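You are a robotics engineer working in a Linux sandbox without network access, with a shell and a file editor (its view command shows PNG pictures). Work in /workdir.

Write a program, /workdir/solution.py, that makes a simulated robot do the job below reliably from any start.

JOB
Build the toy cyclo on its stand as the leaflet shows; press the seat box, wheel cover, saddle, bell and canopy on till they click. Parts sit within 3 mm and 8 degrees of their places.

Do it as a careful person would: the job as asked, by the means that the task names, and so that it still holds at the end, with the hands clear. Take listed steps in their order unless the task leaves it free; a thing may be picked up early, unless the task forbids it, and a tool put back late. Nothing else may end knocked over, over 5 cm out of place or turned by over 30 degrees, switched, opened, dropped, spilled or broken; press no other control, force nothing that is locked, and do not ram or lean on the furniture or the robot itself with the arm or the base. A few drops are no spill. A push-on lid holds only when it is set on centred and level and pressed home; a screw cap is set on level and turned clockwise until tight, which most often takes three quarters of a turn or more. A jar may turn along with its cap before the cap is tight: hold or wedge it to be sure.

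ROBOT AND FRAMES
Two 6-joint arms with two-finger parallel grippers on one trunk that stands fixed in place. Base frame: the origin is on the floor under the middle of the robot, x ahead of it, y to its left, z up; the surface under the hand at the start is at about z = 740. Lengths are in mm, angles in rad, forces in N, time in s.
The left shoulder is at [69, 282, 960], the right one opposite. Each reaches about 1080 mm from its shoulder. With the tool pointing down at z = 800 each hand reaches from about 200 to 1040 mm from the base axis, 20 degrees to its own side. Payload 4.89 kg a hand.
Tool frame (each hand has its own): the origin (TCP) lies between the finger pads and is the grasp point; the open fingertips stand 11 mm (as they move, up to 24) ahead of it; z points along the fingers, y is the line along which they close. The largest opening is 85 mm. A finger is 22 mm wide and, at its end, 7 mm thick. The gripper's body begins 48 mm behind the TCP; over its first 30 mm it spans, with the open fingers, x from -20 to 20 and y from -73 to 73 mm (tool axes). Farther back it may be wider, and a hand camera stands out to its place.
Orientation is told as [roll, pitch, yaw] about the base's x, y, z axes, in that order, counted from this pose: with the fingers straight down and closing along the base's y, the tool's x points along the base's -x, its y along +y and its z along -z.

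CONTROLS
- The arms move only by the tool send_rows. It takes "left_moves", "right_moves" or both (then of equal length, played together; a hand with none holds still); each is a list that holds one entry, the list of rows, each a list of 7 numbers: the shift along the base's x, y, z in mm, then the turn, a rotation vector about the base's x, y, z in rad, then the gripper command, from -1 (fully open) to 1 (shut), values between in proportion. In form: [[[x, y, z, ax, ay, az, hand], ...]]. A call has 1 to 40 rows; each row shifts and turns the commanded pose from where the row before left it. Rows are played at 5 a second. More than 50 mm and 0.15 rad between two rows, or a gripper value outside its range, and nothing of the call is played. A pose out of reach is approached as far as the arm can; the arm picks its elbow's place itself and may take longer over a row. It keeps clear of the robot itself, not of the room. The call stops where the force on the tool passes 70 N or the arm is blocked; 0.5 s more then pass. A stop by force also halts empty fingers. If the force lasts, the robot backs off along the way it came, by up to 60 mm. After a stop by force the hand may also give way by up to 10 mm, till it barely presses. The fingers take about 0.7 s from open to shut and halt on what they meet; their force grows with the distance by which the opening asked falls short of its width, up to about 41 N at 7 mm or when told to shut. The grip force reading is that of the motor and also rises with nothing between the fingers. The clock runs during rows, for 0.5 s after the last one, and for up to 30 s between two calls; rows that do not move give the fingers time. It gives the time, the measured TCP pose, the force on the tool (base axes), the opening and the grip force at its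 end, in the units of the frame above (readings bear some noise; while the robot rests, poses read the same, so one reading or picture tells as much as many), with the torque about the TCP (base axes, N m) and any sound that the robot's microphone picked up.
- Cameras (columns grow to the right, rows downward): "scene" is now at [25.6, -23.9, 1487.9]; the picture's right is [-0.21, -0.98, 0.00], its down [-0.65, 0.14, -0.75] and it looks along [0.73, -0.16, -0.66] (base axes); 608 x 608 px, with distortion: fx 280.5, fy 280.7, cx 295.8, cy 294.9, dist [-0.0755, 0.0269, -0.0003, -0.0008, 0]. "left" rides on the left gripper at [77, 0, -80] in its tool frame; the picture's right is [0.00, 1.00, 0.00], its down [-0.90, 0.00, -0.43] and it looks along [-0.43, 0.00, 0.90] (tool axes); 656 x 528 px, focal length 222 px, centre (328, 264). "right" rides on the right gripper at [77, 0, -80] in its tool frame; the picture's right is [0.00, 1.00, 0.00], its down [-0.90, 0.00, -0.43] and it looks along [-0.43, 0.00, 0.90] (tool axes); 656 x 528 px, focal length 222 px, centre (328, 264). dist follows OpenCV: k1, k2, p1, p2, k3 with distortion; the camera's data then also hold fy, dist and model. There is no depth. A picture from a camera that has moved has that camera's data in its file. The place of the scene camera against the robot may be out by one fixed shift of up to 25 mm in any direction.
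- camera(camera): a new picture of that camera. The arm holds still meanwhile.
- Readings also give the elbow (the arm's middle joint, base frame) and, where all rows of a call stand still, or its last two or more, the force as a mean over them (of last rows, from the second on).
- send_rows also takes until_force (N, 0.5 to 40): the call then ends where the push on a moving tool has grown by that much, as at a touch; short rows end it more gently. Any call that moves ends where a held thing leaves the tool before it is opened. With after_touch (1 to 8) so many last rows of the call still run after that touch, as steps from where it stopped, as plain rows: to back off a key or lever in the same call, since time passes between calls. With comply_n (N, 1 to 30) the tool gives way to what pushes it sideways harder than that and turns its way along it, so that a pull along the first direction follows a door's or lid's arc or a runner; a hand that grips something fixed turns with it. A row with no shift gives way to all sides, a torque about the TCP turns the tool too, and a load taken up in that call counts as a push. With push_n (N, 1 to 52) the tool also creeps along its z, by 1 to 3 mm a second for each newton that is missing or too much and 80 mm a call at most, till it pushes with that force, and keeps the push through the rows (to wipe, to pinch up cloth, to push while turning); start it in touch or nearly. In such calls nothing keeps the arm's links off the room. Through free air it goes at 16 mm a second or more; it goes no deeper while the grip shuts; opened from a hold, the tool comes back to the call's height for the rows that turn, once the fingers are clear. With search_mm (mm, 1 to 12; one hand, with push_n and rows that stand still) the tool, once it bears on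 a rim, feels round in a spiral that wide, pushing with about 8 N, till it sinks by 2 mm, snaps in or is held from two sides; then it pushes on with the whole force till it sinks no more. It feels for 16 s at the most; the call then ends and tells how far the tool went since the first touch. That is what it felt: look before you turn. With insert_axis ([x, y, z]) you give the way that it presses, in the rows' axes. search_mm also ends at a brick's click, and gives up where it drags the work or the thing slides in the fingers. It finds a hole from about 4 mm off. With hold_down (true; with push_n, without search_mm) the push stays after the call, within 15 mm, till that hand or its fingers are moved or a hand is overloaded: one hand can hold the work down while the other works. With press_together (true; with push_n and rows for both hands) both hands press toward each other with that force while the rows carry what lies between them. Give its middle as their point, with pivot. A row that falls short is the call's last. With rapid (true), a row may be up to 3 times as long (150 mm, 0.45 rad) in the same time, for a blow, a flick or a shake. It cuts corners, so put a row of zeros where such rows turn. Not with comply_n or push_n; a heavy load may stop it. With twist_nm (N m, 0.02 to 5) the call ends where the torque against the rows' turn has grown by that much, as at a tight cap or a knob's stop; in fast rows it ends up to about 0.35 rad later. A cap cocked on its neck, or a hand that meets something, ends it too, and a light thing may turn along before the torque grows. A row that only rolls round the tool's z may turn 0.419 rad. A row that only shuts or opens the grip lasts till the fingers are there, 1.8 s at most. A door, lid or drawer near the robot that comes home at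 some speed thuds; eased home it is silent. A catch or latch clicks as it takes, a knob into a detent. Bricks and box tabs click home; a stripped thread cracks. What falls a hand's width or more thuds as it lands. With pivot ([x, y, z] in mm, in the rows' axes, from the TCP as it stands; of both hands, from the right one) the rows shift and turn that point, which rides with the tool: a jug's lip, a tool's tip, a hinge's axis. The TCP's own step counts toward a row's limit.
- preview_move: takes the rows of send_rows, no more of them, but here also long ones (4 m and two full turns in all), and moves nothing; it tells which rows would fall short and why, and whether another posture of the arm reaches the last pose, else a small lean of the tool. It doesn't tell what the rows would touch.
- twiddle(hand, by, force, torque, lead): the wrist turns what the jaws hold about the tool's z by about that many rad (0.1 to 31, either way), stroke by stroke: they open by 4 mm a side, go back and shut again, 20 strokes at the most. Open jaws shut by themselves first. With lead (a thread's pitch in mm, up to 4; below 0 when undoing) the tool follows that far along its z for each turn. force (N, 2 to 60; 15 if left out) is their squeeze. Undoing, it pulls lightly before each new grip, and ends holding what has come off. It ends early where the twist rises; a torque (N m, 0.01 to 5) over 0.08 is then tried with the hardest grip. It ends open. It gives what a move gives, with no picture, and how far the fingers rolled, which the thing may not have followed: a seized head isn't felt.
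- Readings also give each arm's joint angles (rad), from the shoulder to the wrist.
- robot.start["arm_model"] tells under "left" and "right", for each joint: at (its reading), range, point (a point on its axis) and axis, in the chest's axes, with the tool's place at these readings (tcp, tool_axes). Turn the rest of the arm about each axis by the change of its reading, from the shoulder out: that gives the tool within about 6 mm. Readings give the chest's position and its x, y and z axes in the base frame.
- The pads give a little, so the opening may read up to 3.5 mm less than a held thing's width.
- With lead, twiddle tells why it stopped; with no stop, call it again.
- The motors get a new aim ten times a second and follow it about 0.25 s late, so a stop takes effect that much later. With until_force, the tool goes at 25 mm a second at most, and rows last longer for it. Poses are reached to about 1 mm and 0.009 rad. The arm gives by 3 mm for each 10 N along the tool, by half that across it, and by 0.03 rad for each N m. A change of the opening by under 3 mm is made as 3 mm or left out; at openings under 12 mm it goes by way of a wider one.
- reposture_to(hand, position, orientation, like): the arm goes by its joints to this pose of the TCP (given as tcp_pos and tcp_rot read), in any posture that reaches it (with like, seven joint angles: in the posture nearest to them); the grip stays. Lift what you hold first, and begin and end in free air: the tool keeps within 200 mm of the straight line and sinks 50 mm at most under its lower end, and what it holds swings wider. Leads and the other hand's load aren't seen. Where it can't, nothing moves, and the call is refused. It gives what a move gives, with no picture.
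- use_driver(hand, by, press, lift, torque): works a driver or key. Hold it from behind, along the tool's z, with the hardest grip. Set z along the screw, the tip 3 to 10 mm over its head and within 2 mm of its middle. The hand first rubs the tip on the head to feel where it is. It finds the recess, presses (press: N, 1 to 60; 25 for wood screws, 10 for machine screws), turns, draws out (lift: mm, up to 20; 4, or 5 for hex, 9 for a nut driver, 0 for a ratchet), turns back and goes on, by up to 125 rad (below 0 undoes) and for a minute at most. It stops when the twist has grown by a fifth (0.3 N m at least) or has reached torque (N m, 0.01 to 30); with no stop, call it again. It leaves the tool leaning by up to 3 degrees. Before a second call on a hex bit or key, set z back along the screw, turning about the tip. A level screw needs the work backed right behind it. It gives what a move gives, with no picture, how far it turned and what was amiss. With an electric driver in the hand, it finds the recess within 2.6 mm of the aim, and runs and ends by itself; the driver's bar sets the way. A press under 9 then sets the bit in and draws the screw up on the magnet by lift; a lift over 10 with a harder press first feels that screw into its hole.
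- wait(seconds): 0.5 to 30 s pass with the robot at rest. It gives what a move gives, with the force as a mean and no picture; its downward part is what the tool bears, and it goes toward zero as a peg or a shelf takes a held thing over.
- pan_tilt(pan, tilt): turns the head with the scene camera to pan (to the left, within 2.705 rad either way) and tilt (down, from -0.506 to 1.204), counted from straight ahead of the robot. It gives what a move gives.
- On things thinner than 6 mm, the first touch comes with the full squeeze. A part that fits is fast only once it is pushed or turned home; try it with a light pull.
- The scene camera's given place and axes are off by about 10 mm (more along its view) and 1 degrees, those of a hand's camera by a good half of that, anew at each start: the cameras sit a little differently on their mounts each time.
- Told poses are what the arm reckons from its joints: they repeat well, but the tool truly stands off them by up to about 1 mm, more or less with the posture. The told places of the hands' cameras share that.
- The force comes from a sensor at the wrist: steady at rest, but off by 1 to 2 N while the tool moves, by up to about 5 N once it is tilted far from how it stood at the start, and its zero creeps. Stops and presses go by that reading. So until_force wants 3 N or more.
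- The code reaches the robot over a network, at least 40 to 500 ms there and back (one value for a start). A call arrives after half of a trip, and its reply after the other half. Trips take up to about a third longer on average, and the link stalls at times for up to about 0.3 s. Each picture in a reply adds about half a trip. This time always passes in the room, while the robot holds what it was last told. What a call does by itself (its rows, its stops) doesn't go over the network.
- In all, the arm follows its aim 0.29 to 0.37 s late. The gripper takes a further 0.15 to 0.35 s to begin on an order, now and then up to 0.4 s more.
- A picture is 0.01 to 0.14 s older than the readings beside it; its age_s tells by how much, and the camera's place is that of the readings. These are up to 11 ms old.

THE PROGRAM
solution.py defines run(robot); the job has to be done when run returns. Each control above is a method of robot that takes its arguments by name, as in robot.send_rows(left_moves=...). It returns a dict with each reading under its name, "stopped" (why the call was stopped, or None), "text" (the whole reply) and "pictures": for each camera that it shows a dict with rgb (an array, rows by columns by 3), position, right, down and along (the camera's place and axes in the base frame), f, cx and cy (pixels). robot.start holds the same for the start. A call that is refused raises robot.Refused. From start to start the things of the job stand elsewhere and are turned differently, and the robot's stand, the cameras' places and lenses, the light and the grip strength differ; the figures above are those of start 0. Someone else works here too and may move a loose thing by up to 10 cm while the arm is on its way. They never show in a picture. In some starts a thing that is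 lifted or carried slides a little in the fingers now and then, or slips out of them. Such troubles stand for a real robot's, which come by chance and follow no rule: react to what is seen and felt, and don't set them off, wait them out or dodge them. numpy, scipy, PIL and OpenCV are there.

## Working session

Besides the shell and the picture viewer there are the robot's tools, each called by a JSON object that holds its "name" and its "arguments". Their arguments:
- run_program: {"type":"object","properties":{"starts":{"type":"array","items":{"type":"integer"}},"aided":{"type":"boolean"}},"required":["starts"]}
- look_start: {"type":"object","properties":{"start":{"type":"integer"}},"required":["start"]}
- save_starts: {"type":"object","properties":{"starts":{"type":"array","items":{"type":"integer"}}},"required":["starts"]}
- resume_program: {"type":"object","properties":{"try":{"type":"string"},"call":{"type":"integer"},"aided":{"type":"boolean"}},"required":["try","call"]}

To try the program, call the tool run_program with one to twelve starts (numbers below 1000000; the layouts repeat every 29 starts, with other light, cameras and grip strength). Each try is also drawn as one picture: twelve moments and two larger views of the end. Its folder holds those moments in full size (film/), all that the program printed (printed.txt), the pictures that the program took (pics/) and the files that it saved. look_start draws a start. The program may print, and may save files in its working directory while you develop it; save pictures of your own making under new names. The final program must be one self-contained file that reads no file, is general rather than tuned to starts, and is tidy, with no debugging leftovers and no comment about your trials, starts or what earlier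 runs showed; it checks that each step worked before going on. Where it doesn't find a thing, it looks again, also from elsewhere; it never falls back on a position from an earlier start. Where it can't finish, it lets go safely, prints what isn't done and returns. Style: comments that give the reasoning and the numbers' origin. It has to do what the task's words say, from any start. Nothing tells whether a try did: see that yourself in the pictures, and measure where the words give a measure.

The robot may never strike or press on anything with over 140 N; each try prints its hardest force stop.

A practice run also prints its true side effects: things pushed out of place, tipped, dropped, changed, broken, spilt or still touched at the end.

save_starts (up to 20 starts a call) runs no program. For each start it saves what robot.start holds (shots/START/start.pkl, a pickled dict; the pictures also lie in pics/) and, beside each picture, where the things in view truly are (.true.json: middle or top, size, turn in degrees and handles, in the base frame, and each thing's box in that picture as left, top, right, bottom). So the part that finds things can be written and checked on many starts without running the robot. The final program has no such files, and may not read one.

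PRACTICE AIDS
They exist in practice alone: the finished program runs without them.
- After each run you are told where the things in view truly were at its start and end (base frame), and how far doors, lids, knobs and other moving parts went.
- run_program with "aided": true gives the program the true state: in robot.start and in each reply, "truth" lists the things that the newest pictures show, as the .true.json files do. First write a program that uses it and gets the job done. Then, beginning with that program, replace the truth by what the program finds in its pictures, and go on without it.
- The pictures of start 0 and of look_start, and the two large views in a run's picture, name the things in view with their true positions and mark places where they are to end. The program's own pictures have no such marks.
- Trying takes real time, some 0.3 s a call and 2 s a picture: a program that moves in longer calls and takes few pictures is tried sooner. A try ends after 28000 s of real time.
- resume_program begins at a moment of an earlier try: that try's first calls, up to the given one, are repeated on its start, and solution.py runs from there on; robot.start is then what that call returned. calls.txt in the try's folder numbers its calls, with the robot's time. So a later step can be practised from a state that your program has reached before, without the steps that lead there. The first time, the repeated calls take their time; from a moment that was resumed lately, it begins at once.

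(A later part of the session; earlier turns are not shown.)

View /workdir/runs/033_start102/film.png

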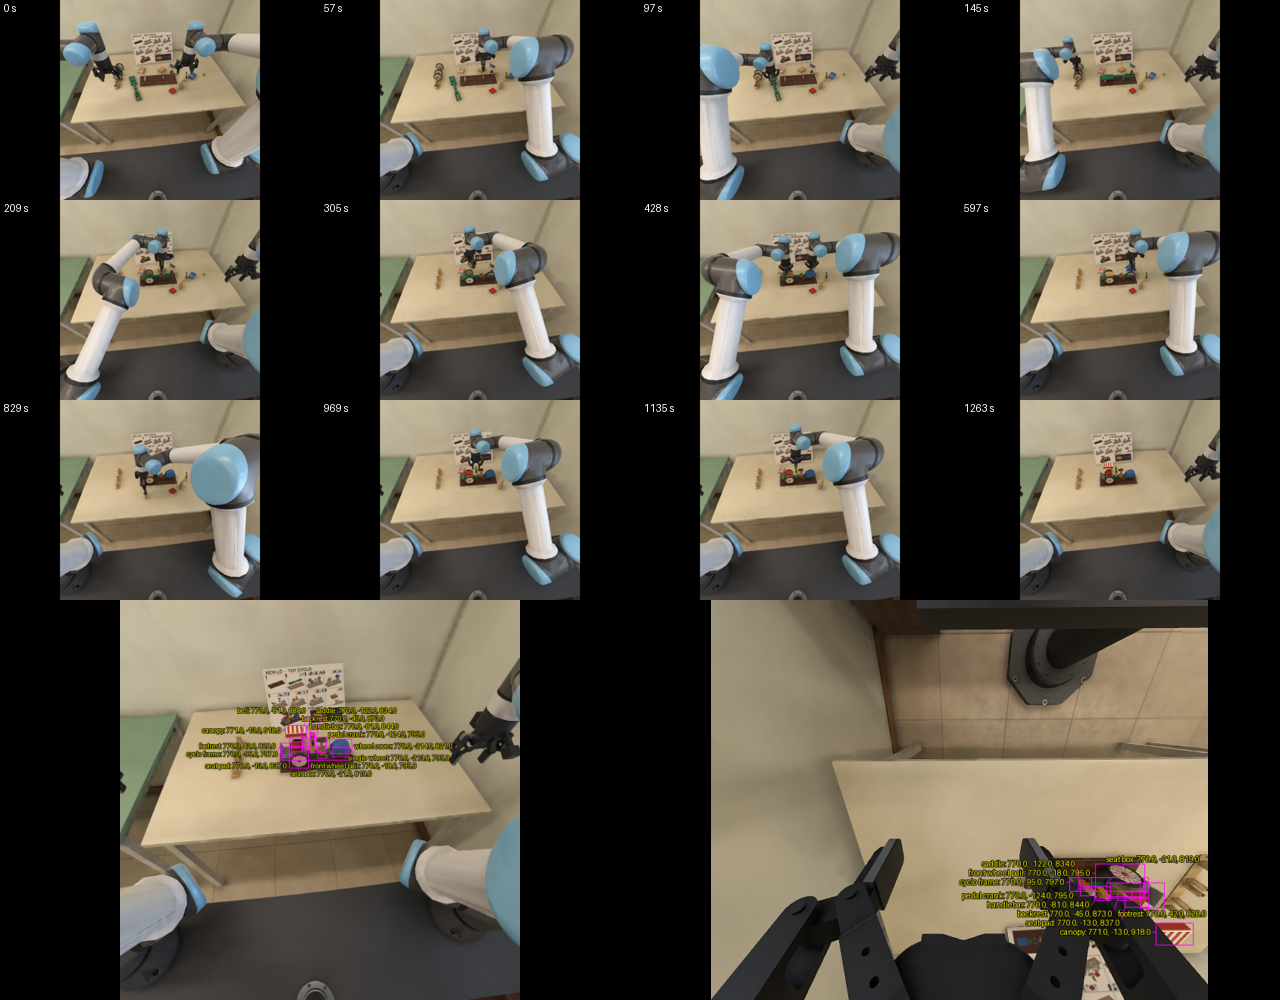

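```bash
cd /workdir; for s in 95 96 97 98 99 100; do echo "=== $s"; cut -c1-230 runs/032_start$s/printed.txt | grep -v "HEARD" | head -90; done | head -c 28000
```

```text
=== 95
chaos {'wheel cover': 59.76841028483863, 'single wheel': 64.86218863026602, 'backrest': 52.07139041408112, 'pedal crank': 7.1888368419886035, 'saddle': 39.99758755260766}
   mounts ['[ -2.9   1.4 -12.1] [-0.1  0.3  0.3]', '[ 2.   1.4 -5.3] [-0.3  0.  -0.2]'] stand [770.1  22.9 740. ] [ -0.   0. -90.]
[28] frame: left FINAL w=21.8 open 42/42 tilt 0/0 cost 1.6 at [776. 151.] (0.7s)
[47] front wheel pair: left FINAL w=9.3 open 29/29 tilt 0/0 cost 1.0 at [915. 275.] (0.5s)
[66] pedal crank: left FINAL w=36 open 56/56 tilt 1/0 cost 3.1 at [725. 276.] (1.8s)
   [75] CHAOS drop pedal crank 5 mm before its place, at [ 762. -116.  864.]
pedal crank: chaos
   [88] find pedal crank (3 views, 5t, 5s) area 0.55 edges 0.61/279 [676.2  30.4 753. ] [ -1.1 -20.2  32.9] mid [676.  30. 753.] {'centre': [677.0, 29.0, 754.0], 'yaw': -147.0, 'tilt': 15}
[88] pedal crank: left FINAL w=36 open 43/56 tilt 13/7 cost 3.9 at [676.  30.] (2.1s)
   [92] find pedal crank (1 views, 5t, 2s) area 0.68 edges 0.77/140 [677.3  29.4 753.1] [ -0.8 -16.5  33. ] mid [677.  29. 753.] {'centre': [677.0, 29.0, 754.0], 'yaw': -147.0, 'tilt': 15}
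[109] single wheel: left FINAL w=9.3 open 29/29 tilt 7/22 cost 4.9 at [810. 276.] (1.7s)
   [121] CHAOS drop single wheel 64 mm before its place, at [ 800. -143.  913.]
single wheel: chaos
   [134] find single wheel (3 views, 2t, 2s) area 0.23 edges 0.17/72 [ 365.2 -115.1  753.7] [ 90.   -6.7 135. ] mid [ 365. -115.  754.] {'centre': [1007.0, -308.0, 760.0], 'yaw': 89.0, 'tilt': 71}
   [155] find single wheel (8 views, 2t, 5s) area 0.36 edges 0.05/246 [ 298.7 -340.2  766.5] [ 48.5  26.7 166.7] mid [ 299. -340.  766.] {'centre': [1007.0, -308.0, 760.0], 'yaw': 89.0, 'tilt': 71}
   [177] find single wheel (8 views, 2t, 4s) area 0.41 edges 0.13/264 [ 266.9 -381.   814.6] [-143.3  -47.4  167.9] mid [ 267. -381.  815.] {'centre': [1007.0, -308.0, 760.0], 'yaw': 89.0, 'tilt': 71}
   [199] find single wheel (8 views, 2t, 4s) area 0.38 edges 0.08/190 [ 327.  -324.1  764.4] [ 54.9 -36.2 103. ] mid [ 327. -324.  764.] {'centre': [1007.0, -308.0, 760.0], 'yaw': 89.0, 'tilt': 71}
single wheel: the single wheel isn't to be seen
   [207] find single wheel (3 views, 2t, 2s) area 0.18 edges 0.72/220 [1006.1 -306.2  759.7] [108.7  15.4  81.5] mid [1006. -306.  760.] {'centre': [1007.0, -308.0, 760.0], 'yaw': 89.0, 'tilt': 71}
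   [228] find single wheel (8 views, 2t, 6s) area 0.25 edges 0.07/251 [ 284.8 -351.9  759.6] [102.9  13.2 -86.1] mid [ 285. -352.  760.] {'centre': [1007.0, -308.0, 760.0], 'yaw': 89.0, 'tilt': 71}
   [250] find single wheel (8 views, 2t, 4s) area 0.42 edges 0.13/252 [ 263.8 -385.5  820.6] [-26.3 -27.5  19.8] mid [ 264. -385.  821.] {'centre': [1007.0, -308.0, 760.0], 'yaw': 89.0, 'tilt': 71}
   [272] find single wheel (8 views, 2t, 4s) area 0.29 edges 0.07/203 [ 319.3 -319.7  759.2] [107.4  14.1 -75.5] mid [ 319. -320.  759.] {'centre': [1007.0, -308.0, 760.0], 'yaw': 89.0, 'tilt': 71}
single wheel: the single wheel isn't to be seen
   [280] find single wheel (3 views, 2t, 2s) area 0.32 edges 0.70/220 [1008.3 -307.   757.6] [113.3  -1.9 123.3] mid [1008. -307.  758.] {'centre': [1007.0, -308.0, 760.0], 'yaw': 89.0, 'tilt': 71}
[280] single wheel: right FINAL w=79.8 open 85/85 tilt 37/33 cost 12.0 at [1008. -307.] (2.2s)
   [299] seat single wheel [-0.17  1.47 -0.29] [ 1.2   0.2  -1.44] sup 0.55/144
[305] seat box: right FINAL w=67.6 open 82/82 tilt 0/0 cost 1.6 at [ 636. -248.] (0.6s)
   [315] SLID [-0.01 -0.13  0.55] [ 0.21 -0.68 -0.21] shift [-1.01  0.43 -0.11] sup 0.69/29 0.71/37 0.71/38 0.70/41 0.14/-58 0.12/-62 of 121
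   [320] touch 4 N at [0.33 0.2  6.54]
[333] wheel cover: right FINAL w=46.8 open 67/67 tilt 0/0 cost 1.0 at [ 789. -593.] (0.1s)
   [344] CHAOS drop wheel cover 57 mm before its place, at [ 788. -274.  900.]
wheel cover: chaos
   [356] find wheel cover (3 views, 3t, 4s) area 0.95 edges 0.63/276 [ 781.9 -272.7  773.9] [ 47.5  24.  -64.6] mid [ 770. -285.  787.] {'centre': [770.0, -286.0, 788.0], 'yaw': 115.0, 'tilt': 50}
wheel cover: no grasp reaches the wheel cover
   [363] find wheel cover (3 views, 3t, 5s) area 0.95 edges 0.62/257 [ 782.  -272.8  773.4] [-46.8 -23.7 115.3] mid [ 771. -285.  787.] {'centre': [770.0, -286.0, 788.0], 'yaw': 115.0, 'tilt': 50}
wheel cover: no grasp reaches the wheel cover
   [370] find wheel cover (3 views, 3t, 4s) area 0.95 edges 0.62/262 [ 781.5 -272.9  773.9] [ 46.2  23.6 -64.9] mid [ 770. -285.  787.] {'centre': [770.0, -286.0, 788.0], 'yaw': 115.0, 'tilt': 50}
wheel cover: no grasp reaches the wheel cover
   [377] find wheel cover (3 views, 3t, 4s) area 0.95 edges 0.62/256 [ 781.9 -272.9  773.8] [-46.6 -23.7 115.4] mid [ 770. -285.  787.] {'centre': [770.0, -286.0, 788.0], 'yaw': 115.0, 'tilt': 50}
wheel cover: no grasp reaches the wheel cover
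   [384] find wheel cover (3 views, 3t, 4s) area 0.95 edges 0.60/258 [ 782.  -272.8  773.3] [-46.9 -23.5 115.6] mid [ 771. -285.  787.] {'centre': [770.0, -286.0, 788.0], 'yaw': 115.0, 'tilt': 50}
wheel cover: no grasp reaches the wheel cover
   [391] find wheel cover (3 views, 3t, 4s) area 0.94 edges 0.63/260 [ 781.7 -272.9  773.7] [-46.3 -23.6 115.1] mid [ 770. -285.  787.] {'centre': [770.0, -286.0, 788.0], 'yaw': 115.0, 'tilt': 50}
wheel cover: no grasp reaches the wheel cover
   [398] find wheel cover (3 views, 3t, 4s) area 0.95 edges 0.63/256 [ 781.8 -273.   773.7] [-46.2 -23.5 115.1] mid [ 770. -285.  787.] {'centre': [770.0, -286.0, 788.0], 'yaw': 115.0, 'tilt': 50}
wheel cover: no grasp reaches the wheel cover
gave up on the wheel cover
Not done: wheel cover, footrest, saddle, seat pad, handlebar, bell, backrest, canopy.
calls 399 sim 924s real 745s off: ['wheel cover [ -0.2 -73.8 -33.1] tilt 50', 'footrest [ -31.1 -500.8  -59.8] tilt 0', 'saddle [ 192.8 -215.   -80.7] tilt 90', 'seat pad [ 190.9 -111.8  -88.4] tilt 0', 'handlebar [  62.8 -370.8  
=== 96
chaos {'front wheel pair': 112.9678180926864, 'footrest': 91.19879813088639, 'pedal crank': 61.429583706060214, 'wheel cover': 77.30577133426974, 'bell': 128.4240223130828}
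   mounts ['[-3.1  0.7 -7.2] [ 0.1 -0.  -0.1]', '[ 2.8 -0.4 -1.7] [-0.4 -0.2  0.2]'] stand [670.  -27.8 740.1] [  0.   0. -90.]
[28] frame: left FINAL w=21.8 open 32/42 tilt 0/0 cost 2.6 at [594. 166.] (1.3s)
   [46] touch 4 N at [ 0.42 -0.18  1.34]
[49] front wheel pair: left FINAL w=9.3 open 29/29 tilt 0/0 cost 1.1 at [815. 224.] (0.3s)
   [60] CHAOS drop front wheel pair 103 mm before its place, at [740.  35. 891.]
front wheel pair: chaos
   [72] find front wheel pair (3 views, 2t, 1s) area 0.42 edges 0.75/627 [803.7  52.2 779.9] [-0.   0.  25.5] mid [804.  52. 780.] {'centre': [804.0, 52.0, 780.0], 'yaw': 26.0, 'tilt': 138}
   [79] find canopy (3 views, 6t, 3s) area 0.90 edges 0.90/692 [789.4 158.  740.5] [ -0.   -0.5 -95.8] mid [789. 158. 750.] {'centre': [790.0, 158.0, 749.0], 'yaw': -96.0, 'tilt': 0}
[79] front wheel pair: right FINAL w=9.3 open 29/29 tilt 15/0 cost 1.4 at [804.  52.] (0.1s)
   [89] SIDESTEP [-5.2 -3.   0. ] (0.0s)
[102] pedal crank: left FINAL w=36 open 56/56 tilt 0/0 cost 3.2 at [625. 226.] (2.7s)
   [113] CHAOS drop pedal crank 60 mm before its place, at [693. -97. 892.]
pedal crank: chaos
   [126] find pedal crank (3 views, 5t, 4s) area 0.71 edges 0.64/223 [ 695.3 -107.3  804.3] [ 34.8 -11.7  90.1] mid [ 695. -107.  804.] {'centre': [695.0, -107.0, 804.0], 'yaw': -91.0, 'tilt': 37}
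pedal crank: no grasp reaches the pedal crank
   [133] find pedal crank (3 views, 5t, 4s) area 0.69 edges 0.68/210 [ 695.3 -107.4  804.3] [-35.   12.  -90.1] mid [ 695. -107.  804.] {'centre': [695.0, -107.0, 804.0], 'yaw': -91.0, 'tilt': 37}
pedal crank: no grasp reaches the pedal crank
   [140] find pedal crank (3 views, 5t, 3s) area 0.69 edges 0.67/206 [ 695.2 -107.2  804.5] [-34.9  12.1 -90.2] mid [ 695. -107.  805.] {'centre': [695.0, -107.0, 804.0], 'yaw': -91.0, 'tilt': 37}
pedal crank: no grasp reaches the pedal crank
   [147] find pedal crank (3 views, 5t, 5s) area 0.71 edges 0.66/207 [ 695.3 -107.2  804.2] [-34.8  12.2 -90.2] mid [ 695. -107.  804.] {'centre': [695.0, -107.0, 804.0], 'yaw': -91.0, 'tilt': 37}
pedal crank: no grasp reaches the pedal crank
   [154] find pedal crank (3 views, 5t, 4s) area 0.69 edges 0.62/226 [ 695.3 -107.3  804.4] [ 34.5 -12.5  89.5] mid [ 695. -107.  804.] {'centre': [695.0, -107.0, 804.0], 'yaw': -91.0, 'tilt': 37}
pedal crank: no grasp reaches the pedal crank
   [161] find pedal crank (3 views, 5t, 5s) area 0.71 edges 0.64/226 [ 695.3 -107.3  804.6] [ 34.4 -13.   89.5] mid [ 695. -107.  805.] {'centre': [695.0, -107.0, 804.0], 'yaw': -91.0, 'tilt': 37}
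pedal crank: no grasp reaches the pedal crank
   [168] find pedal crank (3 views, 5t, 4s) area 0.71 edges 0.65/225 [ 695.1 -107.3  804.4] [ 34.9 -12.   89.9] mid [ 695. -107.  804.] {'centre': [695.0, -107.0, 804.0], 'yaw': -91.0, 'tilt': 37}
pedal crank: no grasp reaches the pedal crank
gave up on the pedal crank
Not done: pedal crank, single wheel, seat box, wheel cover, footrest, saddle, seat pad, handlebar, bell, backrest, canopy.
calls 169 sim 456s real 439s off: ['pedal crank [25.  65.9  9.5] tilt 37', 'single wheel [ 40.1 488.9  -8.5] tilt 15', 'seat box [-186.  -310.1  -60. ] tilt 0', 'wheel cover [ -79.9 -255.1  -60.2] tilt 0', 'footrest [ 101.  -292.1
=== 97
chaos {'bell': 13.931036348511153, 'saddle': 91.84597601729749, 'pedal crank': 90.07000314197249, 'footrest': 128.0275498963361, 'backrest': 87.53602157605839}
   mounts ['[  7.9   1.  -11. ] [0.3 0.3 0.5]', '[-2.6 -1.2 -0.1] [ 0.1 -1.   0. ]'] stand [720.2  72.  740.2] [  0.   0. -90.]
[28] saddle: right via [503.4  48.4 740. ] [   0.    0. -135.] w=10 open 20/30 tilt 39/53 cost 10.8 at [ 632. -235.] (2.9s)
   [33] find saddle (1 views, 6t, 1s) area 0.97 edges 0.72/114 [ 630.  -233.8  748.9] [  81.5  -15.1 -174.2] mid [ 630. -200.  753.] {'centre': [630.0, -201.0, 753.0], 'yaw': -173.0, 'tilt': 90}
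frame: the saddle lies otherwise than planned
[33] saddle: right via [505.   52.2 740. ] [ 0.  0. 90.] w=10 open 20/30 tilt 26/60 cost 10.3 at [ 630. -234.] (2.2s)
   [36] find saddle (1 views, 6t, 1s) area 0.89 edges 0.84/149 [ 631.6 -234.9  752.6] [  90.2   -9.9 -173.2] mid [ 630. -201.  752.] {'centre': [630.0, -201.0, 753.0], 'yaw': -173.0, 'tilt': 90}
frame: the saddle lies otherwise than planned
[36] saddle: right via [503.4  48.4 740. ] [   0.    0. -135.] w=10 open 20/30 tilt 39/53 cost 10.8 at [ 632. -235.] (2.6s)
[52] frame: left FINAL w=21.8 open 42/42 tilt 0/0 cost 1.5 at [644. 201.] (0.5s)
[72] front wheel pair: left FINAL w=9.3 open 29/29 tilt 0/0 cost 0.9 at [865. 324.] (0.4s)
[92] pedal crank: left FINAL w=36 open 56/56 tilt 0/0 cost 2.9 at [675. 325.] (1.8s)
   [101] CHAOS drop pedal crank 81 mm before its place, at [739.  25. 890.]
pedal crank: chaos
   [113] find pedal crank (3 views, 5t, 4s) area 0.58 edges 0.61/218 [763.3 -61.6 765.6] [-179.9  -38.3 -133.4] mid [763. -62. 766.] {'centre': [763.0, -61.0, 766.0], 'yaw': -134.0, 'tilt': 143}
[113] pedal crank: left via [675.2 324.9 785.9] [  0.3 -75.  -90.3] w=36 open 46/56 tilt 7/60 cost 12.6 at [763. -62.] (6.9s)
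   [122] SIDESTEP [12.  0.  0.] (0.2s)
[132] pedal crank: left FINAL w=36 open 56/56 tilt 60/0 cost 6.9 at [675. 325.] (0.9s)
[151] single wheel: left FINAL w=9.3 open 29/29 tilt 0/0 cost 1.7 at [760. 325.] (0.4s)
   [165] SLID [-0.97 -0.17  0.31] [ 1.05 -0.13  0.8 ] shift [ 0.56 -0.1  -0.43] sup 0.56/11 0.71/32 0.71/32 0.72/32 0.70/31 0.64/18 of 65
   [172] seat single wheel [-1.07  0.34  1.02] [0.27 0.   0.19] sup 0.56/122
[178] seat box: right FINAL w=67.6 open 85/82 tilt 7/8 cost 2.2 at [ 942. -188.] (0.6s)
   [194] touch 4 N at [ 0.13 -0.04  0.27]
[206] wheel cover: right FINAL w=46.8 open 67/67 tilt 0/0 cost 1.0 at [547. -82.] (0.2s)
[241] footrest: right FINAL w=53.6 open 74/74 tilt 0/0 cost 1.5 at [ 905. -322.] (0.1s)
   [252] CHAOS drop footrest 113 mm before its place, at [797. -13. 893.]
footrest: chaos
   [264] find footrest (3 views, 6t, 4s) area 0.76 edges 0.85/194 [864.6  63.2 775.4] [179.6  11.4  85.8] mid [864.  55. 757.] {'centre': [864.0, 56.0, 757.0], 'yaw': 86.0, 'tilt': 169}
   [271] find backrest (3 views, 6t, 3s) area 0.91 edges 0.63/410 [852.1 -51.2 746.2] [65.3 88.8 11.8] mid [879. -87. 749.] {'centre': [878.0, -87.0, 749.0], 'yaw': 126.0, 'tilt': 90}
[271] footrest: left via [ 515.6 -100.   762.1] [180.   34.1 180. ] w=53.6 open 74/74 tilt 4/19 cost 2.0 at [865.  63.] (1.3s)
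   [295] find footrest (3 views, 6t, 4s) area 0.58 edges 0.87/187 [ 516.  -100.3  762.1] [-179.2   34.5 -179.2] mid [ 531. -100.  748.] {'centre': [530.0, -100.0, 748.0], 'yaw': -179.0, 'tilt': 146}
[295] footrest: right via [ 516.3 -100.   752.9] [ 0. 54.  0.] w=53.6 open 74/74 tilt 48/44 cost 5.9 at [ 516. -100.] (0.4s)
   [319] find footrest (3 views, 6t, 3s) area 0.57 edges 0.82/180 [514.6 -99.6 740. ] [-0.  -0.   0.2] mid [ 511. -100.  760.] {'centre': [510.0, -99.0, 760.0], 'yaw': 0.0, 'tilt': 0}
[319] footrest: right FINAL w=53.6 open 74/74 tilt 0/0 cost 1.5 at [ 515. -100.] (0.1s)
   [323] find footrest (1 views, 1, 0s) area 0.64 edges 0.81/122 [476.3 -41.4 740. ] [-0.  -0.  -1.5] mid [472. -41. 760.] {'centre': [472.0, -41.0, 760.0], 'yaw': -2.0, 'tilt': 0}
footrest: the footrest isn't where it was
   [330] find footrest (3 views, 1, 0s) area 0.61 edges 0.84/180 [476.4 -41.7 740. ] [-0.  -0.  -1.7] mid [472. -42. 760.] {'centre': [472.0, -41.0, 760.0], 'yaw': -2.0, 'tilt': 0}
[330] footrest: left FINAL w=53.6 open 64/74 tilt 0/0 cost 2.0 at [476. -42.] (0.5s)
[350] saddle: right FINAL w=43.2 open 63/63 tilt 0/0 cost 1.0 at [503.  48.] (0.1s)
   [362] CHAOS drop saddle 90 mm before its place, at [633.  -8. 911.]
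saddle: chaos
   [374] find saddle (3 views, 6t, 3s) area 0.84 edges 0.72/292 [557.1 -38.  752.6] [ -89.8   -8.7 -179. ] mid [560. -72. 752.] {'centre': [559.0, -72.0, 753.0], 'yaw': -179.0, 'tilt': 90}
[374] saddle: right via [530.  -27.2 740. ] [  0.   0. -90.] w=43.2 open 63/63 tilt 45/45 cost 6.8 at [557. -38.] (0.5s)
[391] saddle: right FINAL w=43.2 open 63/63 tilt 0/0 cost 0.9 at [530. -27.] (0.0s)
[418] seat pad: left FINAL w=49.6 open 70/64 tilt 0/0 cost 1.3 at [897.  77.] (0.1s)
   [423] find seat pad (1 views, 1, 0s) area 0.96 edges 0.90/93 [897.8  78.8 740.2] [ 0.  -0.  -1.1] mid [898.  79. 749.] {'centre': [898.0, 78.0, 748.0], 'yaw': -1.0, 'tilt': 0}
[439] handlebar: right FINAL w=19.8 open 40/40 tilt 0/0 cost 2.1 at [ 726. -322.] (0.3s)
[459] bell: right FINAL w=17.9 open 38/38 tilt 0/0 cost 1.5 at [ 654. -283.] (1.3s)
   [468] CHAOS drop bell 0 mm before its place, at [720. -50. 945.]
bell: chaos
   [480] find bell (3 views, 3t, 3s) area 0.71 edges 0.58/133 [719.3 -50.9 868.6] [ 6.2  5.  46. ] mid [720. -51. 877.] {'centre': [720.0, -51.0, 876.0], 'yaw': -159.0, 'tilt': 0}
[480] bell: right FINAL w=17.9 open 38/38 tilt 8/0 cost 2.7 at [719. -51.] (1.2s)
   [484] find bell (1 views, 3t, 1s) area 0.39 edges 0.62/51 [720.  -51.8 868. ] [ -4.9  -3.7 -89.9] mid [721. -51. 876.] {'centre': [720.0, -51.0, 876.0], 'yaw': -159.0, 'tilt': 0}
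solution.py:2048: UserWarning: Gimbal lock detected. Setting third angle to zero since it is not possible to uniquely determine all angles.
  t = time.time(); r = f(self, *a, **kw); after(self, a, r, time.time() - t); return r
[507] backrest: right via [485.4   0.  746.9] [-0. 90.  0.] w=53.8 open 74/74 tilt 1/0 cost 1.3 at [852. -51.] (0.9s)
   [530] find backrest (3 views, 6t, 3s) area 0.89 edges 0.67/381 [485.5  -0.3 745.7] [-40.8  88.7 -41. ] mid [530.  -0. 749.] {'centre': [529.0, 0.0, 749.0], 'yaw': 180.0, 'tilt': 90}
[530] backrest: right via [531.7   1.7 740. ] [ 0.  0. 45.] w=53.8 open 74/74 tilt 29/60 cost 7.8 at [486.  -0.] (0.3s)
[546] backrest: left FINAL w=53.8 open 74/74 tilt 0/0 cost 0.9 at [532.   2.] (0.1s)
   [557] CHAOS drop backrest 85 mm before its place, at [628.  -5. 979.]
backrest: chaos
   [570] find backrest (3 views, 6t, 3s) area 0.97 edges 0.67/313 [604.3   2.3 751.5] [  82.4  -89.6 -167.7] mid [601.  47. 749.] {'centre': [600.0, 47.0, 749.0], 'yaw': -85.0, 'tilt': 90}
[570] backrest: left via [505.  147.6 740. ] [  0.   0. -90.] w=53.8 open 68/74 tilt 45/45 cost 6.7 at [604.   2.] (1.1s)
   [583] grip [-0.51 -0.3  -0.29] [ 0.16 -0.08 -0.  ] shift [-0.78 -0.71  0.02] sup 0.33/-0 0.36/1 0.38/7 0.33/7 0.61/12 0.62/14 of 99
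[587] backrest: left FINAL w=53.8 open 74/74 tilt 0/0 cost 0.9 at [505. 148.] (0.1s)
[608] canopy: left FINAL w=53.8 open 74/74 tilt 15/15 cost 3.4 at [938. 174.] (0.1s)
   [632] seat canopy [-2.28  0.86 -2.24] [-0.47 -0.79 -1.16] sup 0.93/362
   [636] seat canopy [-0.75  0.31 -0.72] [-0.35 -0.35 -0.09] sup 0.95/347
The cyclo is built.
calls 639 sim 1733s real 1447s off: ['canopy [ 1.   1.  -0.8] tilt 1']
=== 98
chaos {'bell': 68.10847308536626, 'footrest': 5.029889884987297, 'seat box': 124.9686146372717, 'single wheel': 119.81879418755615, 'saddle': 60.26666557849881}
   mounts ['[ 2.4 -2.6  0.7] [ 0.3 -0.1 -0.2]', '[ 1.1  1.1 -4. ] [-0.4  0.5  0.3]'] stand [770.2 -28.  740.3] [  0.    0.1 -89.9]
[28] frame: right FINAL w=21.8 open 32/42 tilt 0/0 cost 1.9 at [710.  89.] (1.2s)
[48] front wheel pair: left FINAL w=9.3 open 29/29 tilt 0/0 cost 1.1 at [916. 224.] (0.3s)
[69] pedal crank: left FINAL w=36 open 56/56 tilt 15/15 cost 4.0 at [725. 226.] (2.2s)
[89] single wheel: left FINAL w=9.3 open 29/29 tilt 7/22 cost 5.7 at [811. 226.] (2.6s)
   [100] CHAOS drop single wheel 115 mm before its place, at [ 810. -138.  913.]
single wheel: chaos
   [113] find single wheel (3 views, 2t, 1s) area 0.30 edges 0.85/340 [ 944.3 -331.9  759.4] [-82.8 -22.8  -5.1] mid [ 944. -332.  759.] {'centre': [944.0, -332.0, 760.0], 'yaw': 111.0, 'tilt': 67}
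[113] single wheel: right via [605. -75. 780.] [-9.  0.  0.] w=79.8 open 85/85 tilt 3/58 cost 8.5 at [ 944. -332.] (5.4s)
single wheel: not where it was: backrest
   [123] find backrest (3 views, 1, 0s) area 0.07 edges 0.15/92 [1099.3  -81.4  740. ] [-0.  -0.  49.3] mid [1098.  -83.  785.] {'centre': [1009.0, -320.0, 749.0], 'yaw': -178.0, 'tilt': 90}
   [123] find backrest (3 views, 6, 1s) area 0.81 edges 0.66/211 [1049.5 -319.1  748.7] [174.3  87.2  -4.3] mid [1005. -320.  749.] {'centre': [1009.0, -320.0, 749.0], 'yaw': -178.0, 'tilt': 90}
[123] single wheel: right via [810.4 225.2 786.1] [  0.   45.  -90.1] w=79.8 open 85/85 tilt 17/61 cost 9.9 at [ 945. -332.] (1.2s)
[140] single wheel: left FINAL w=9.3 open 29/29 tilt 7/22 cost 5.7 at [810. 225.] (2.7s)
   [160] seat single wheel [-0.36 -0.68 -1.46] [-0.58 -0.05 -0.37] sup 0.57/94
single wheel: no free way for the left arm
[161] seat box: right FINAL w=67.6 open 85/82 tilt 0/0 cost 1.4 at [ 894. -400.] (0.2s)
   [172] CHAOS drop seat box 122 mm before its place, at [ 831. -181.  894.]
seat box: chaos
   [184] find seat box (3 views, 7t, 5s) area 0.98 edges 0.76/206 [ 839.8 -173.   788.5] [146.   24.5 -40.7] mid [ 828. -177.  774.] {'centre': [834.0, -175.0, 782.0], 'yaw': 139.0, 'tilt': 40}
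[184] seat box: right via [604.7 -75.  777.7] [180.   1. 180.] w=67.6 open 85/85 tilt 25/38 cost 4.5 at [ 840. -173.] (4.6s)
   [207] find seat box (3 views, 7t, 4s) area 0.96 edges 0.73/228 [610.7 -73.9 739.6] [ 0.2 -0.6  0.7] mid [611. -74. 758.] {'centre': [610.0, -74.0, 759.0], 'yaw': 0.0, 'tilt': 0}
[207] seat box: right FINAL w=67.6 open 85/82 tilt 1/0 cost 1.4 at [611. -74.] (0.2s)
[234] wheel cover: right FINAL w=46.8 open 67/67 tilt 0/0 cost 1.0 at [ 901. -133.] (0.1s)
   [237] find wheel cover (1 views, 1, 0s) area 0.96 edges 0.82/136 [ 903.3 -131.5  740.2] [   0.    -0.1 -169.4] mid [ 903. -131.  761.] {'centre': [903.0, -131.0, 761.0], 'yaw': -169.0, 'tilt': 0}
[267] footrest: left FINAL w=53.6 open 74/74 tilt 22/22 cost 5.0 at [948. -25.] (0.1s)
   [271] find footrest (1 views, 1, 0s) area 0.71 edges 0.90/107 [ 926.5 -119.9  740. ] [  0.    0.  -23.3] mid [ 923. -118.  760.] {'centre': [923.0, -118.0, 760.0], 'yaw': -24.0, 'tilt': 0}
footrest: the footrest isn't where it was
   [279] find footrest (3 views, 1, 1s) area 0.78 edges 0.75/198 [ 927.2 -119.7  740. ] [  0.   -0.  -23.6] mid [ 924. -118.  760.] {'centre': [923.0, -118.0, 760.0], 'yaw': -24.0, 'tilt': 0}
[279] footrest: right FINAL w=53.6 open 74/74 tilt 8/7 cost 2.2 at [ 927. -120.] (0.1s)
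   [290] CHAOS drop footrest 0 mm before its place, at [780. -11. 893.]
footrest: chaos
   [302] find footrest (3 views, 6t, 4s) area 0.57 edges 0.81/175 [857.3  45.  754.7] [   0.2  -77.4 -146.5] mid [874.  56. 755.] {'centre': [873.0, 56.0, 756.0], 'yaw': -146.0, 'tilt': 78}
[302] footrest: left via [668.6 111.4 750.6] [ -0. -42. 135.] w=53.6 open 74/74 tilt 2/33 cost 2.4 at [857.  45.] (0.3s)
   [324] find footrest (3 views, 6t, 4s) area 0.75 edges 0.67/191 [661.2 118.8 740.1] [ -0.   -0.  135.4] mid [664. 116. 760.] {'centre': [664.0, 116.0, 760.0], 'yaw': 135.0, 'tilt': 0}
[324] footrest: left FINAL w=53.6 open 74/74 tilt 0/0 cost 1.3 at [661. 119.] (0.1s)
[344] saddle: right via [607.2 -91.4 749.9] [85.2  0.   0. ] w=37.8 open 58/58 tilt 11/5 cost 1.6 at [ 840. -670.] (0.8s)
   [349] find saddle (1 views, 6t, 1s) area 0.90 edges 0.63/151 [ 839.  -669.   753.2] [93.1 -8.  84.8] mid [ 872. -674.  751.] {'centre': [873.0, -674.0, 753.0], 'yaw': 84.0, 'tilt': 90}
   [370] find saddle (3 views, 6t, 3s) area 0.85 edges 0.64/287 [605.  -93.  752.9] [89.9 -9.4 -0.4] mid [ 603. -127.  753.] {'centre': [602.0, -127.0, 753.0], 'yaw': -1.0, 'tilt': 90}
[370] saddle: right via [605.  -72.8 740. ] [ 0.  0. 90.] w=43.2 open 63/63 tilt 38/53 cost 6.9 at [605. -93.] (0.8s)
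[387] saddle: right FINAL w=43.2 open 63/63 tilt 0/0 cost 0.9 at [605. -73.] (0.1s)
   [390] find saddle (1 views, 1, 0s) area 0.85 edges 0.82/93 [602.3 -73.  740. ] [-0.   0.  89.8] mid [602. -75. 774.] {'centre': [602.0, -75.0, 774.0], 'yaw': 90.0, 'tilt': 0}
   [398] CHAOS drop saddle 59 mm before its place, at [ 721. -135.  910.]
saddle: chaos
   [410] find saddle (3 views, 6t, 3s) area 0.84 edges 0.67/309 [ 675.5 -149.3  752.9] [  90.5   -9.3 -100. ] mid [ 643. -141.  752.] {'centre': [642.0, -141.0, 753.0], 'yaw': -100.0, 'tilt': 90}
[410] saddle: right via [605.  -72.8 740. ] [ 0.  0. 90.] w=43.2 open 63/63 tilt 46/45 cost 7.2 at [ 676. -149.] (0.8s)
[426] saddle: right FINAL w=43.2 open 63/63 tilt 0/0 cost 1.6 at [605. -73.] (0.1s)
   [446] seat saddle [ 0.27 -0.04  1.62] [ 0.12 -0.17  0.6 ] sup 0.86/68
[453] seat pad: right FINAL w=49.6 open 70/64 tilt 0/0 cost 1.4 at [ 675. -308.] (0.1s)
[471] handlebar: right FINAL w=19.8 open 40/40 tilt 0/0 cost 2.1 at [ 932. -517.] (0.2s)
[491] bell: right FINAL w=17.9 open 38/38 tilt 0/0 cost 1.5 at [ 717. -577.] (1.9s)
   [501] CHAOS drop bell 61 mm before its place, at [ 783. -210.  944.]
bell: chaos
   [513] find bell (3 views, 3t, 3s) area 0.74 edges 0.54/65 [ 782.5 -207.7  813. ] [-178.4   -6.8  177.4] mid [ 782. -208.  805.] {'centre': [781.0, -208.0, 808.0], 'yaw': -159.0, 'tilt': 0}
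bell: no grasp reaches the bell
   [520] find bell (3 views, 3t, 3s) area 0.73 edges 0.56/95 [ 782.  -203.4  801.1] [ 11.7 -19.1  73.6] mid [ 783. -206.  809.] {'centre': [781.0, -208.0, 808.0], 'yaw': -159.0, 'tilt': 0}
bell: no grasp reaches the bell
   [527] find bell (3 views, 3t, 3s) area 0.76 edges 0.51/60 [ 781.2 -208.5  815.6] [164.9 -18.5  58.6] mid [ 784. -207.  808.] {'centre': [781.0, -208.0, 808.0], 'yaw': -159.0, 'tilt': 0}
bell: no grasp reaches the bell
   [534] find bell (3 views, 3t, 3s) area 0.74 edges 0.47/62 [ 782.3 -207.9  814.4] [-174.1   -7.2  -34.7] mid [ 784. -208.  806.] {'centre': [781.0, -208.0, 808.0], 'yaw': -159.0, 'tilt': 0}
bell: no grasp reaches the bell
   [541] find bell (3 views, 3t, 3s) area 0.78 edges 0.47/67 [ 781.7 -207.5  814.4] [-173.1   -4.7 -166.9] mid [ 781. -209.  806.] {'centre': [781.0, -208.0, 808.0], 'yaw': -159.0, 'tilt': 0}
bell: no grasp reaches the bell
   [548] find bell (3 views, 3t, 4s) area 0.58 edges 0.51/103 [ 789.1 -207.3  804.5] [ 39.4  -2.5 -82.4] mid [ 784. -208.  811.] {'centre': [781.0, -208.0, 808.0], 'yaw': -159.0, 'tilt': 0}
bell: no grasp reaches the bell
   [555] find bell (3 views, 3t, 3s) area 0.70 edges 0.47/59 [ 782.2 -207.4  813.5] [173.3   2.8 -22.7] mid [ 781. -208.  805.] {'centre': [781.0, -208.0, 808.0], 'yaw': -159.0, 'tilt': 0}
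bell: no grasp reaches the bell
gave up on the bell
Not done: bell, backrest, canopy.
calls 556 sim 1366s real 1250s off: ['pedal crank [-1.3 -0.9  0.4] tilt 75', 'single wheel [-1.4 -0.9  0.6] tilt 75', 'bell [ 10.8 -77.8 -80.3] tilt 0', 'backrest [ 238.8 -225.2 -123.8] tilt 90', 'canopy [ 195.8  152.3 -168.8] til
=== 99
chaos {'bell': 106.30117108463811, 'wheel cover': 128.1574832743208, 'handlebar': 39.709948096926986, 'canopy': 60.72131670334272, 'saddle': 63.8325961789334}
   mounts ['[-3.1 -1.4 -0.3] [-0.3  0.3  0.6]', '[ 0.4  4.7 -3.3] [-0.9  0.   0.1]'] stand [670.   72.4 740. ] [ -0.  -0. -90.]
[28] frame: left FINAL w=21.8 open 42/42 tilt 0/0 cost 1.5 at [694. 180.] (0.3s)
[48] front wheel pair: left FINAL w=9.3 open 29/29 tilt 0/0 cost 0.9 at [815. 325.] (0.3s)
   [60] SLID [ 0.02 -0.26  6.92] [ 0.24 -0.01 -0.37] shift [-0.14 -0.15  0.26] sup 0.20/-102 0.71/110 0.72/114 0.72/114 0.73/119 of 421
[68] pedal crank: left FINAL w=36 open 56/56 tilt 0/0 cost 2.9 at [625. 326.] (2.6s)
[86] single wheel: left FINAL w=9.3 open 29/29 tilt 1/0 cost 1.7 at [711. 326.] (0.9s)
   [97] grip [1.07 0.16 1.04] [-0.04  0.37  0.07] shift [-0.16 -0.11 -0.2 ] sup 0.52/10 0.57/14 0.52/11 0.55/13 0.36/-4 0.23/-11 of 79
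   [102] touch 4 N at [ 0.18 -0.64  3.18]
[112] seat box: right FINAL w=67.6 open 85/82 tilt 0/0 cost 1.5 at [ 545. -321.] (0.3s)
[142] wheel cover: right FINAL w=46.8 open 67/67 tilt 0/0 cost 1.0 at [ 896. -369.] (0.1s)
   [151] CHAOS drop wheel cover 124 mm before its place, at [ 781. -233.  907.]
wheel cover: chaos
   [163] find wheel cover (3 views, 3t, 5s) area 0.92 edges 0.60/410 [ 733.4 -121.4  775.4] [ 89.4   0.1 -43.9] mid [ 719. -137.  776.] {'centre': [719.0, -137.0, 775.0], 'yaw': -44.0, 'tilt': 90}
[163] wheel cover: right via [ 605.  -332.   779.8] [  0. -58.  90.] w=42.5 open 48/62 tilt 38/59 cost 11.4 at [ 733. -121.] (1.6s)
   [176] SLID [ 0.23 -0.13 -0.57] [0.09 0.72 0.18] shift [-0.19  0.54 -0.62] sup 0.68/38 0.70/49 0.70/47 0.69/44 0.18/-50 0.20/-48 of 111
   [188] find wheel cover (3 views, 3t, 5s) area 0.96 edges 0.82/291 [ 608.8 -307.2  740.3] [-0.7  0.1 94.1] mid [ 609. -307.  761.] {'centre': [608.0, -307.0, 761.0], 'yaw': 94.0, 'tilt': 0}
[188] wheel cover: right FINAL w=46.8 open 67/67 tilt 1/0 cost 1.0 at [ 609. -307.] (0.1s)
wheel cover: the wheel cover isn't fast
wheel cover: the wheel cover isn't fast
wheel cover: the wheel cover isn't fast
[256] wheel cover: right via [ 605. -350.  740.] [  0.   0. -45.] w=46.8 open 67/67 tilt 0/0 cost 1.0 at [ 670. -163.] (0.3s)
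[278] wheel cover: right FINAL w=46.8 open 67/67 tilt 0/0 cost 1.0 at [ 605. -350.] (0.0s)
[311] footrest: right FINAL w=53.6 open 74/74 tilt 0/0 cost 1.5 at [ 516. -121.] (0.2s)
   [326] grip [-0.1   0.16  0.03] [-0.    0.01 -0.05] shift [ 0.15 -0.29  0.16] sup 0.43/31 0.43/31 0.02/-29 0.08/-36 0.12/-39 0.01/-64 of 53
[331] saddle: right via [ 527.8 -300.   740. ] [  0.   0. 180.] w=43.2 open 63/63 tilt 46/45 cost 6.8 at [ 551. -236.] (0.8s)
   STOP 341 stopped in row 22 (right hand): the held thing left the tool; the commanded pose is now the measured [ 550.1 -236.2  781. ] [  88.8  -10.4 -113.1]
saddle: stopped in row 22 (right hand): the held thing left the tool; the commanded pose is now the measured one
   [350] find saddle (3 views, 6t, 3s) area 0.90 edges 0.72/265 [ 549.2 -314.4  753.1] [  89.6   -8.8 -142.5] mid [ 530. -286.  753.] {'centre': [530.0, -286.0, 753.0], 'yaw': -143.0, 'tilt': 90}
[350] saddle: right via [530.  -22.8 740. ] [ 0.  0. 90.] w=43.2 open 63/63 tilt 45/45 cost 6.8 at [ 549. -314.] (0.2s)
[367] saddle: right FINAL w=43.2 open 63/63 tilt 0/0 cost 0.9 at [530. -23.] (0.1s)
   [376] CHAOS drop saddle 62 mm before its place, at [610. -45. 911.]
saddle: chaos
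   [388] find saddle (3 views, 6t, 3s) area 0.82 edges 0.62/298 [558.9 -43.3 753. ] [-9
```

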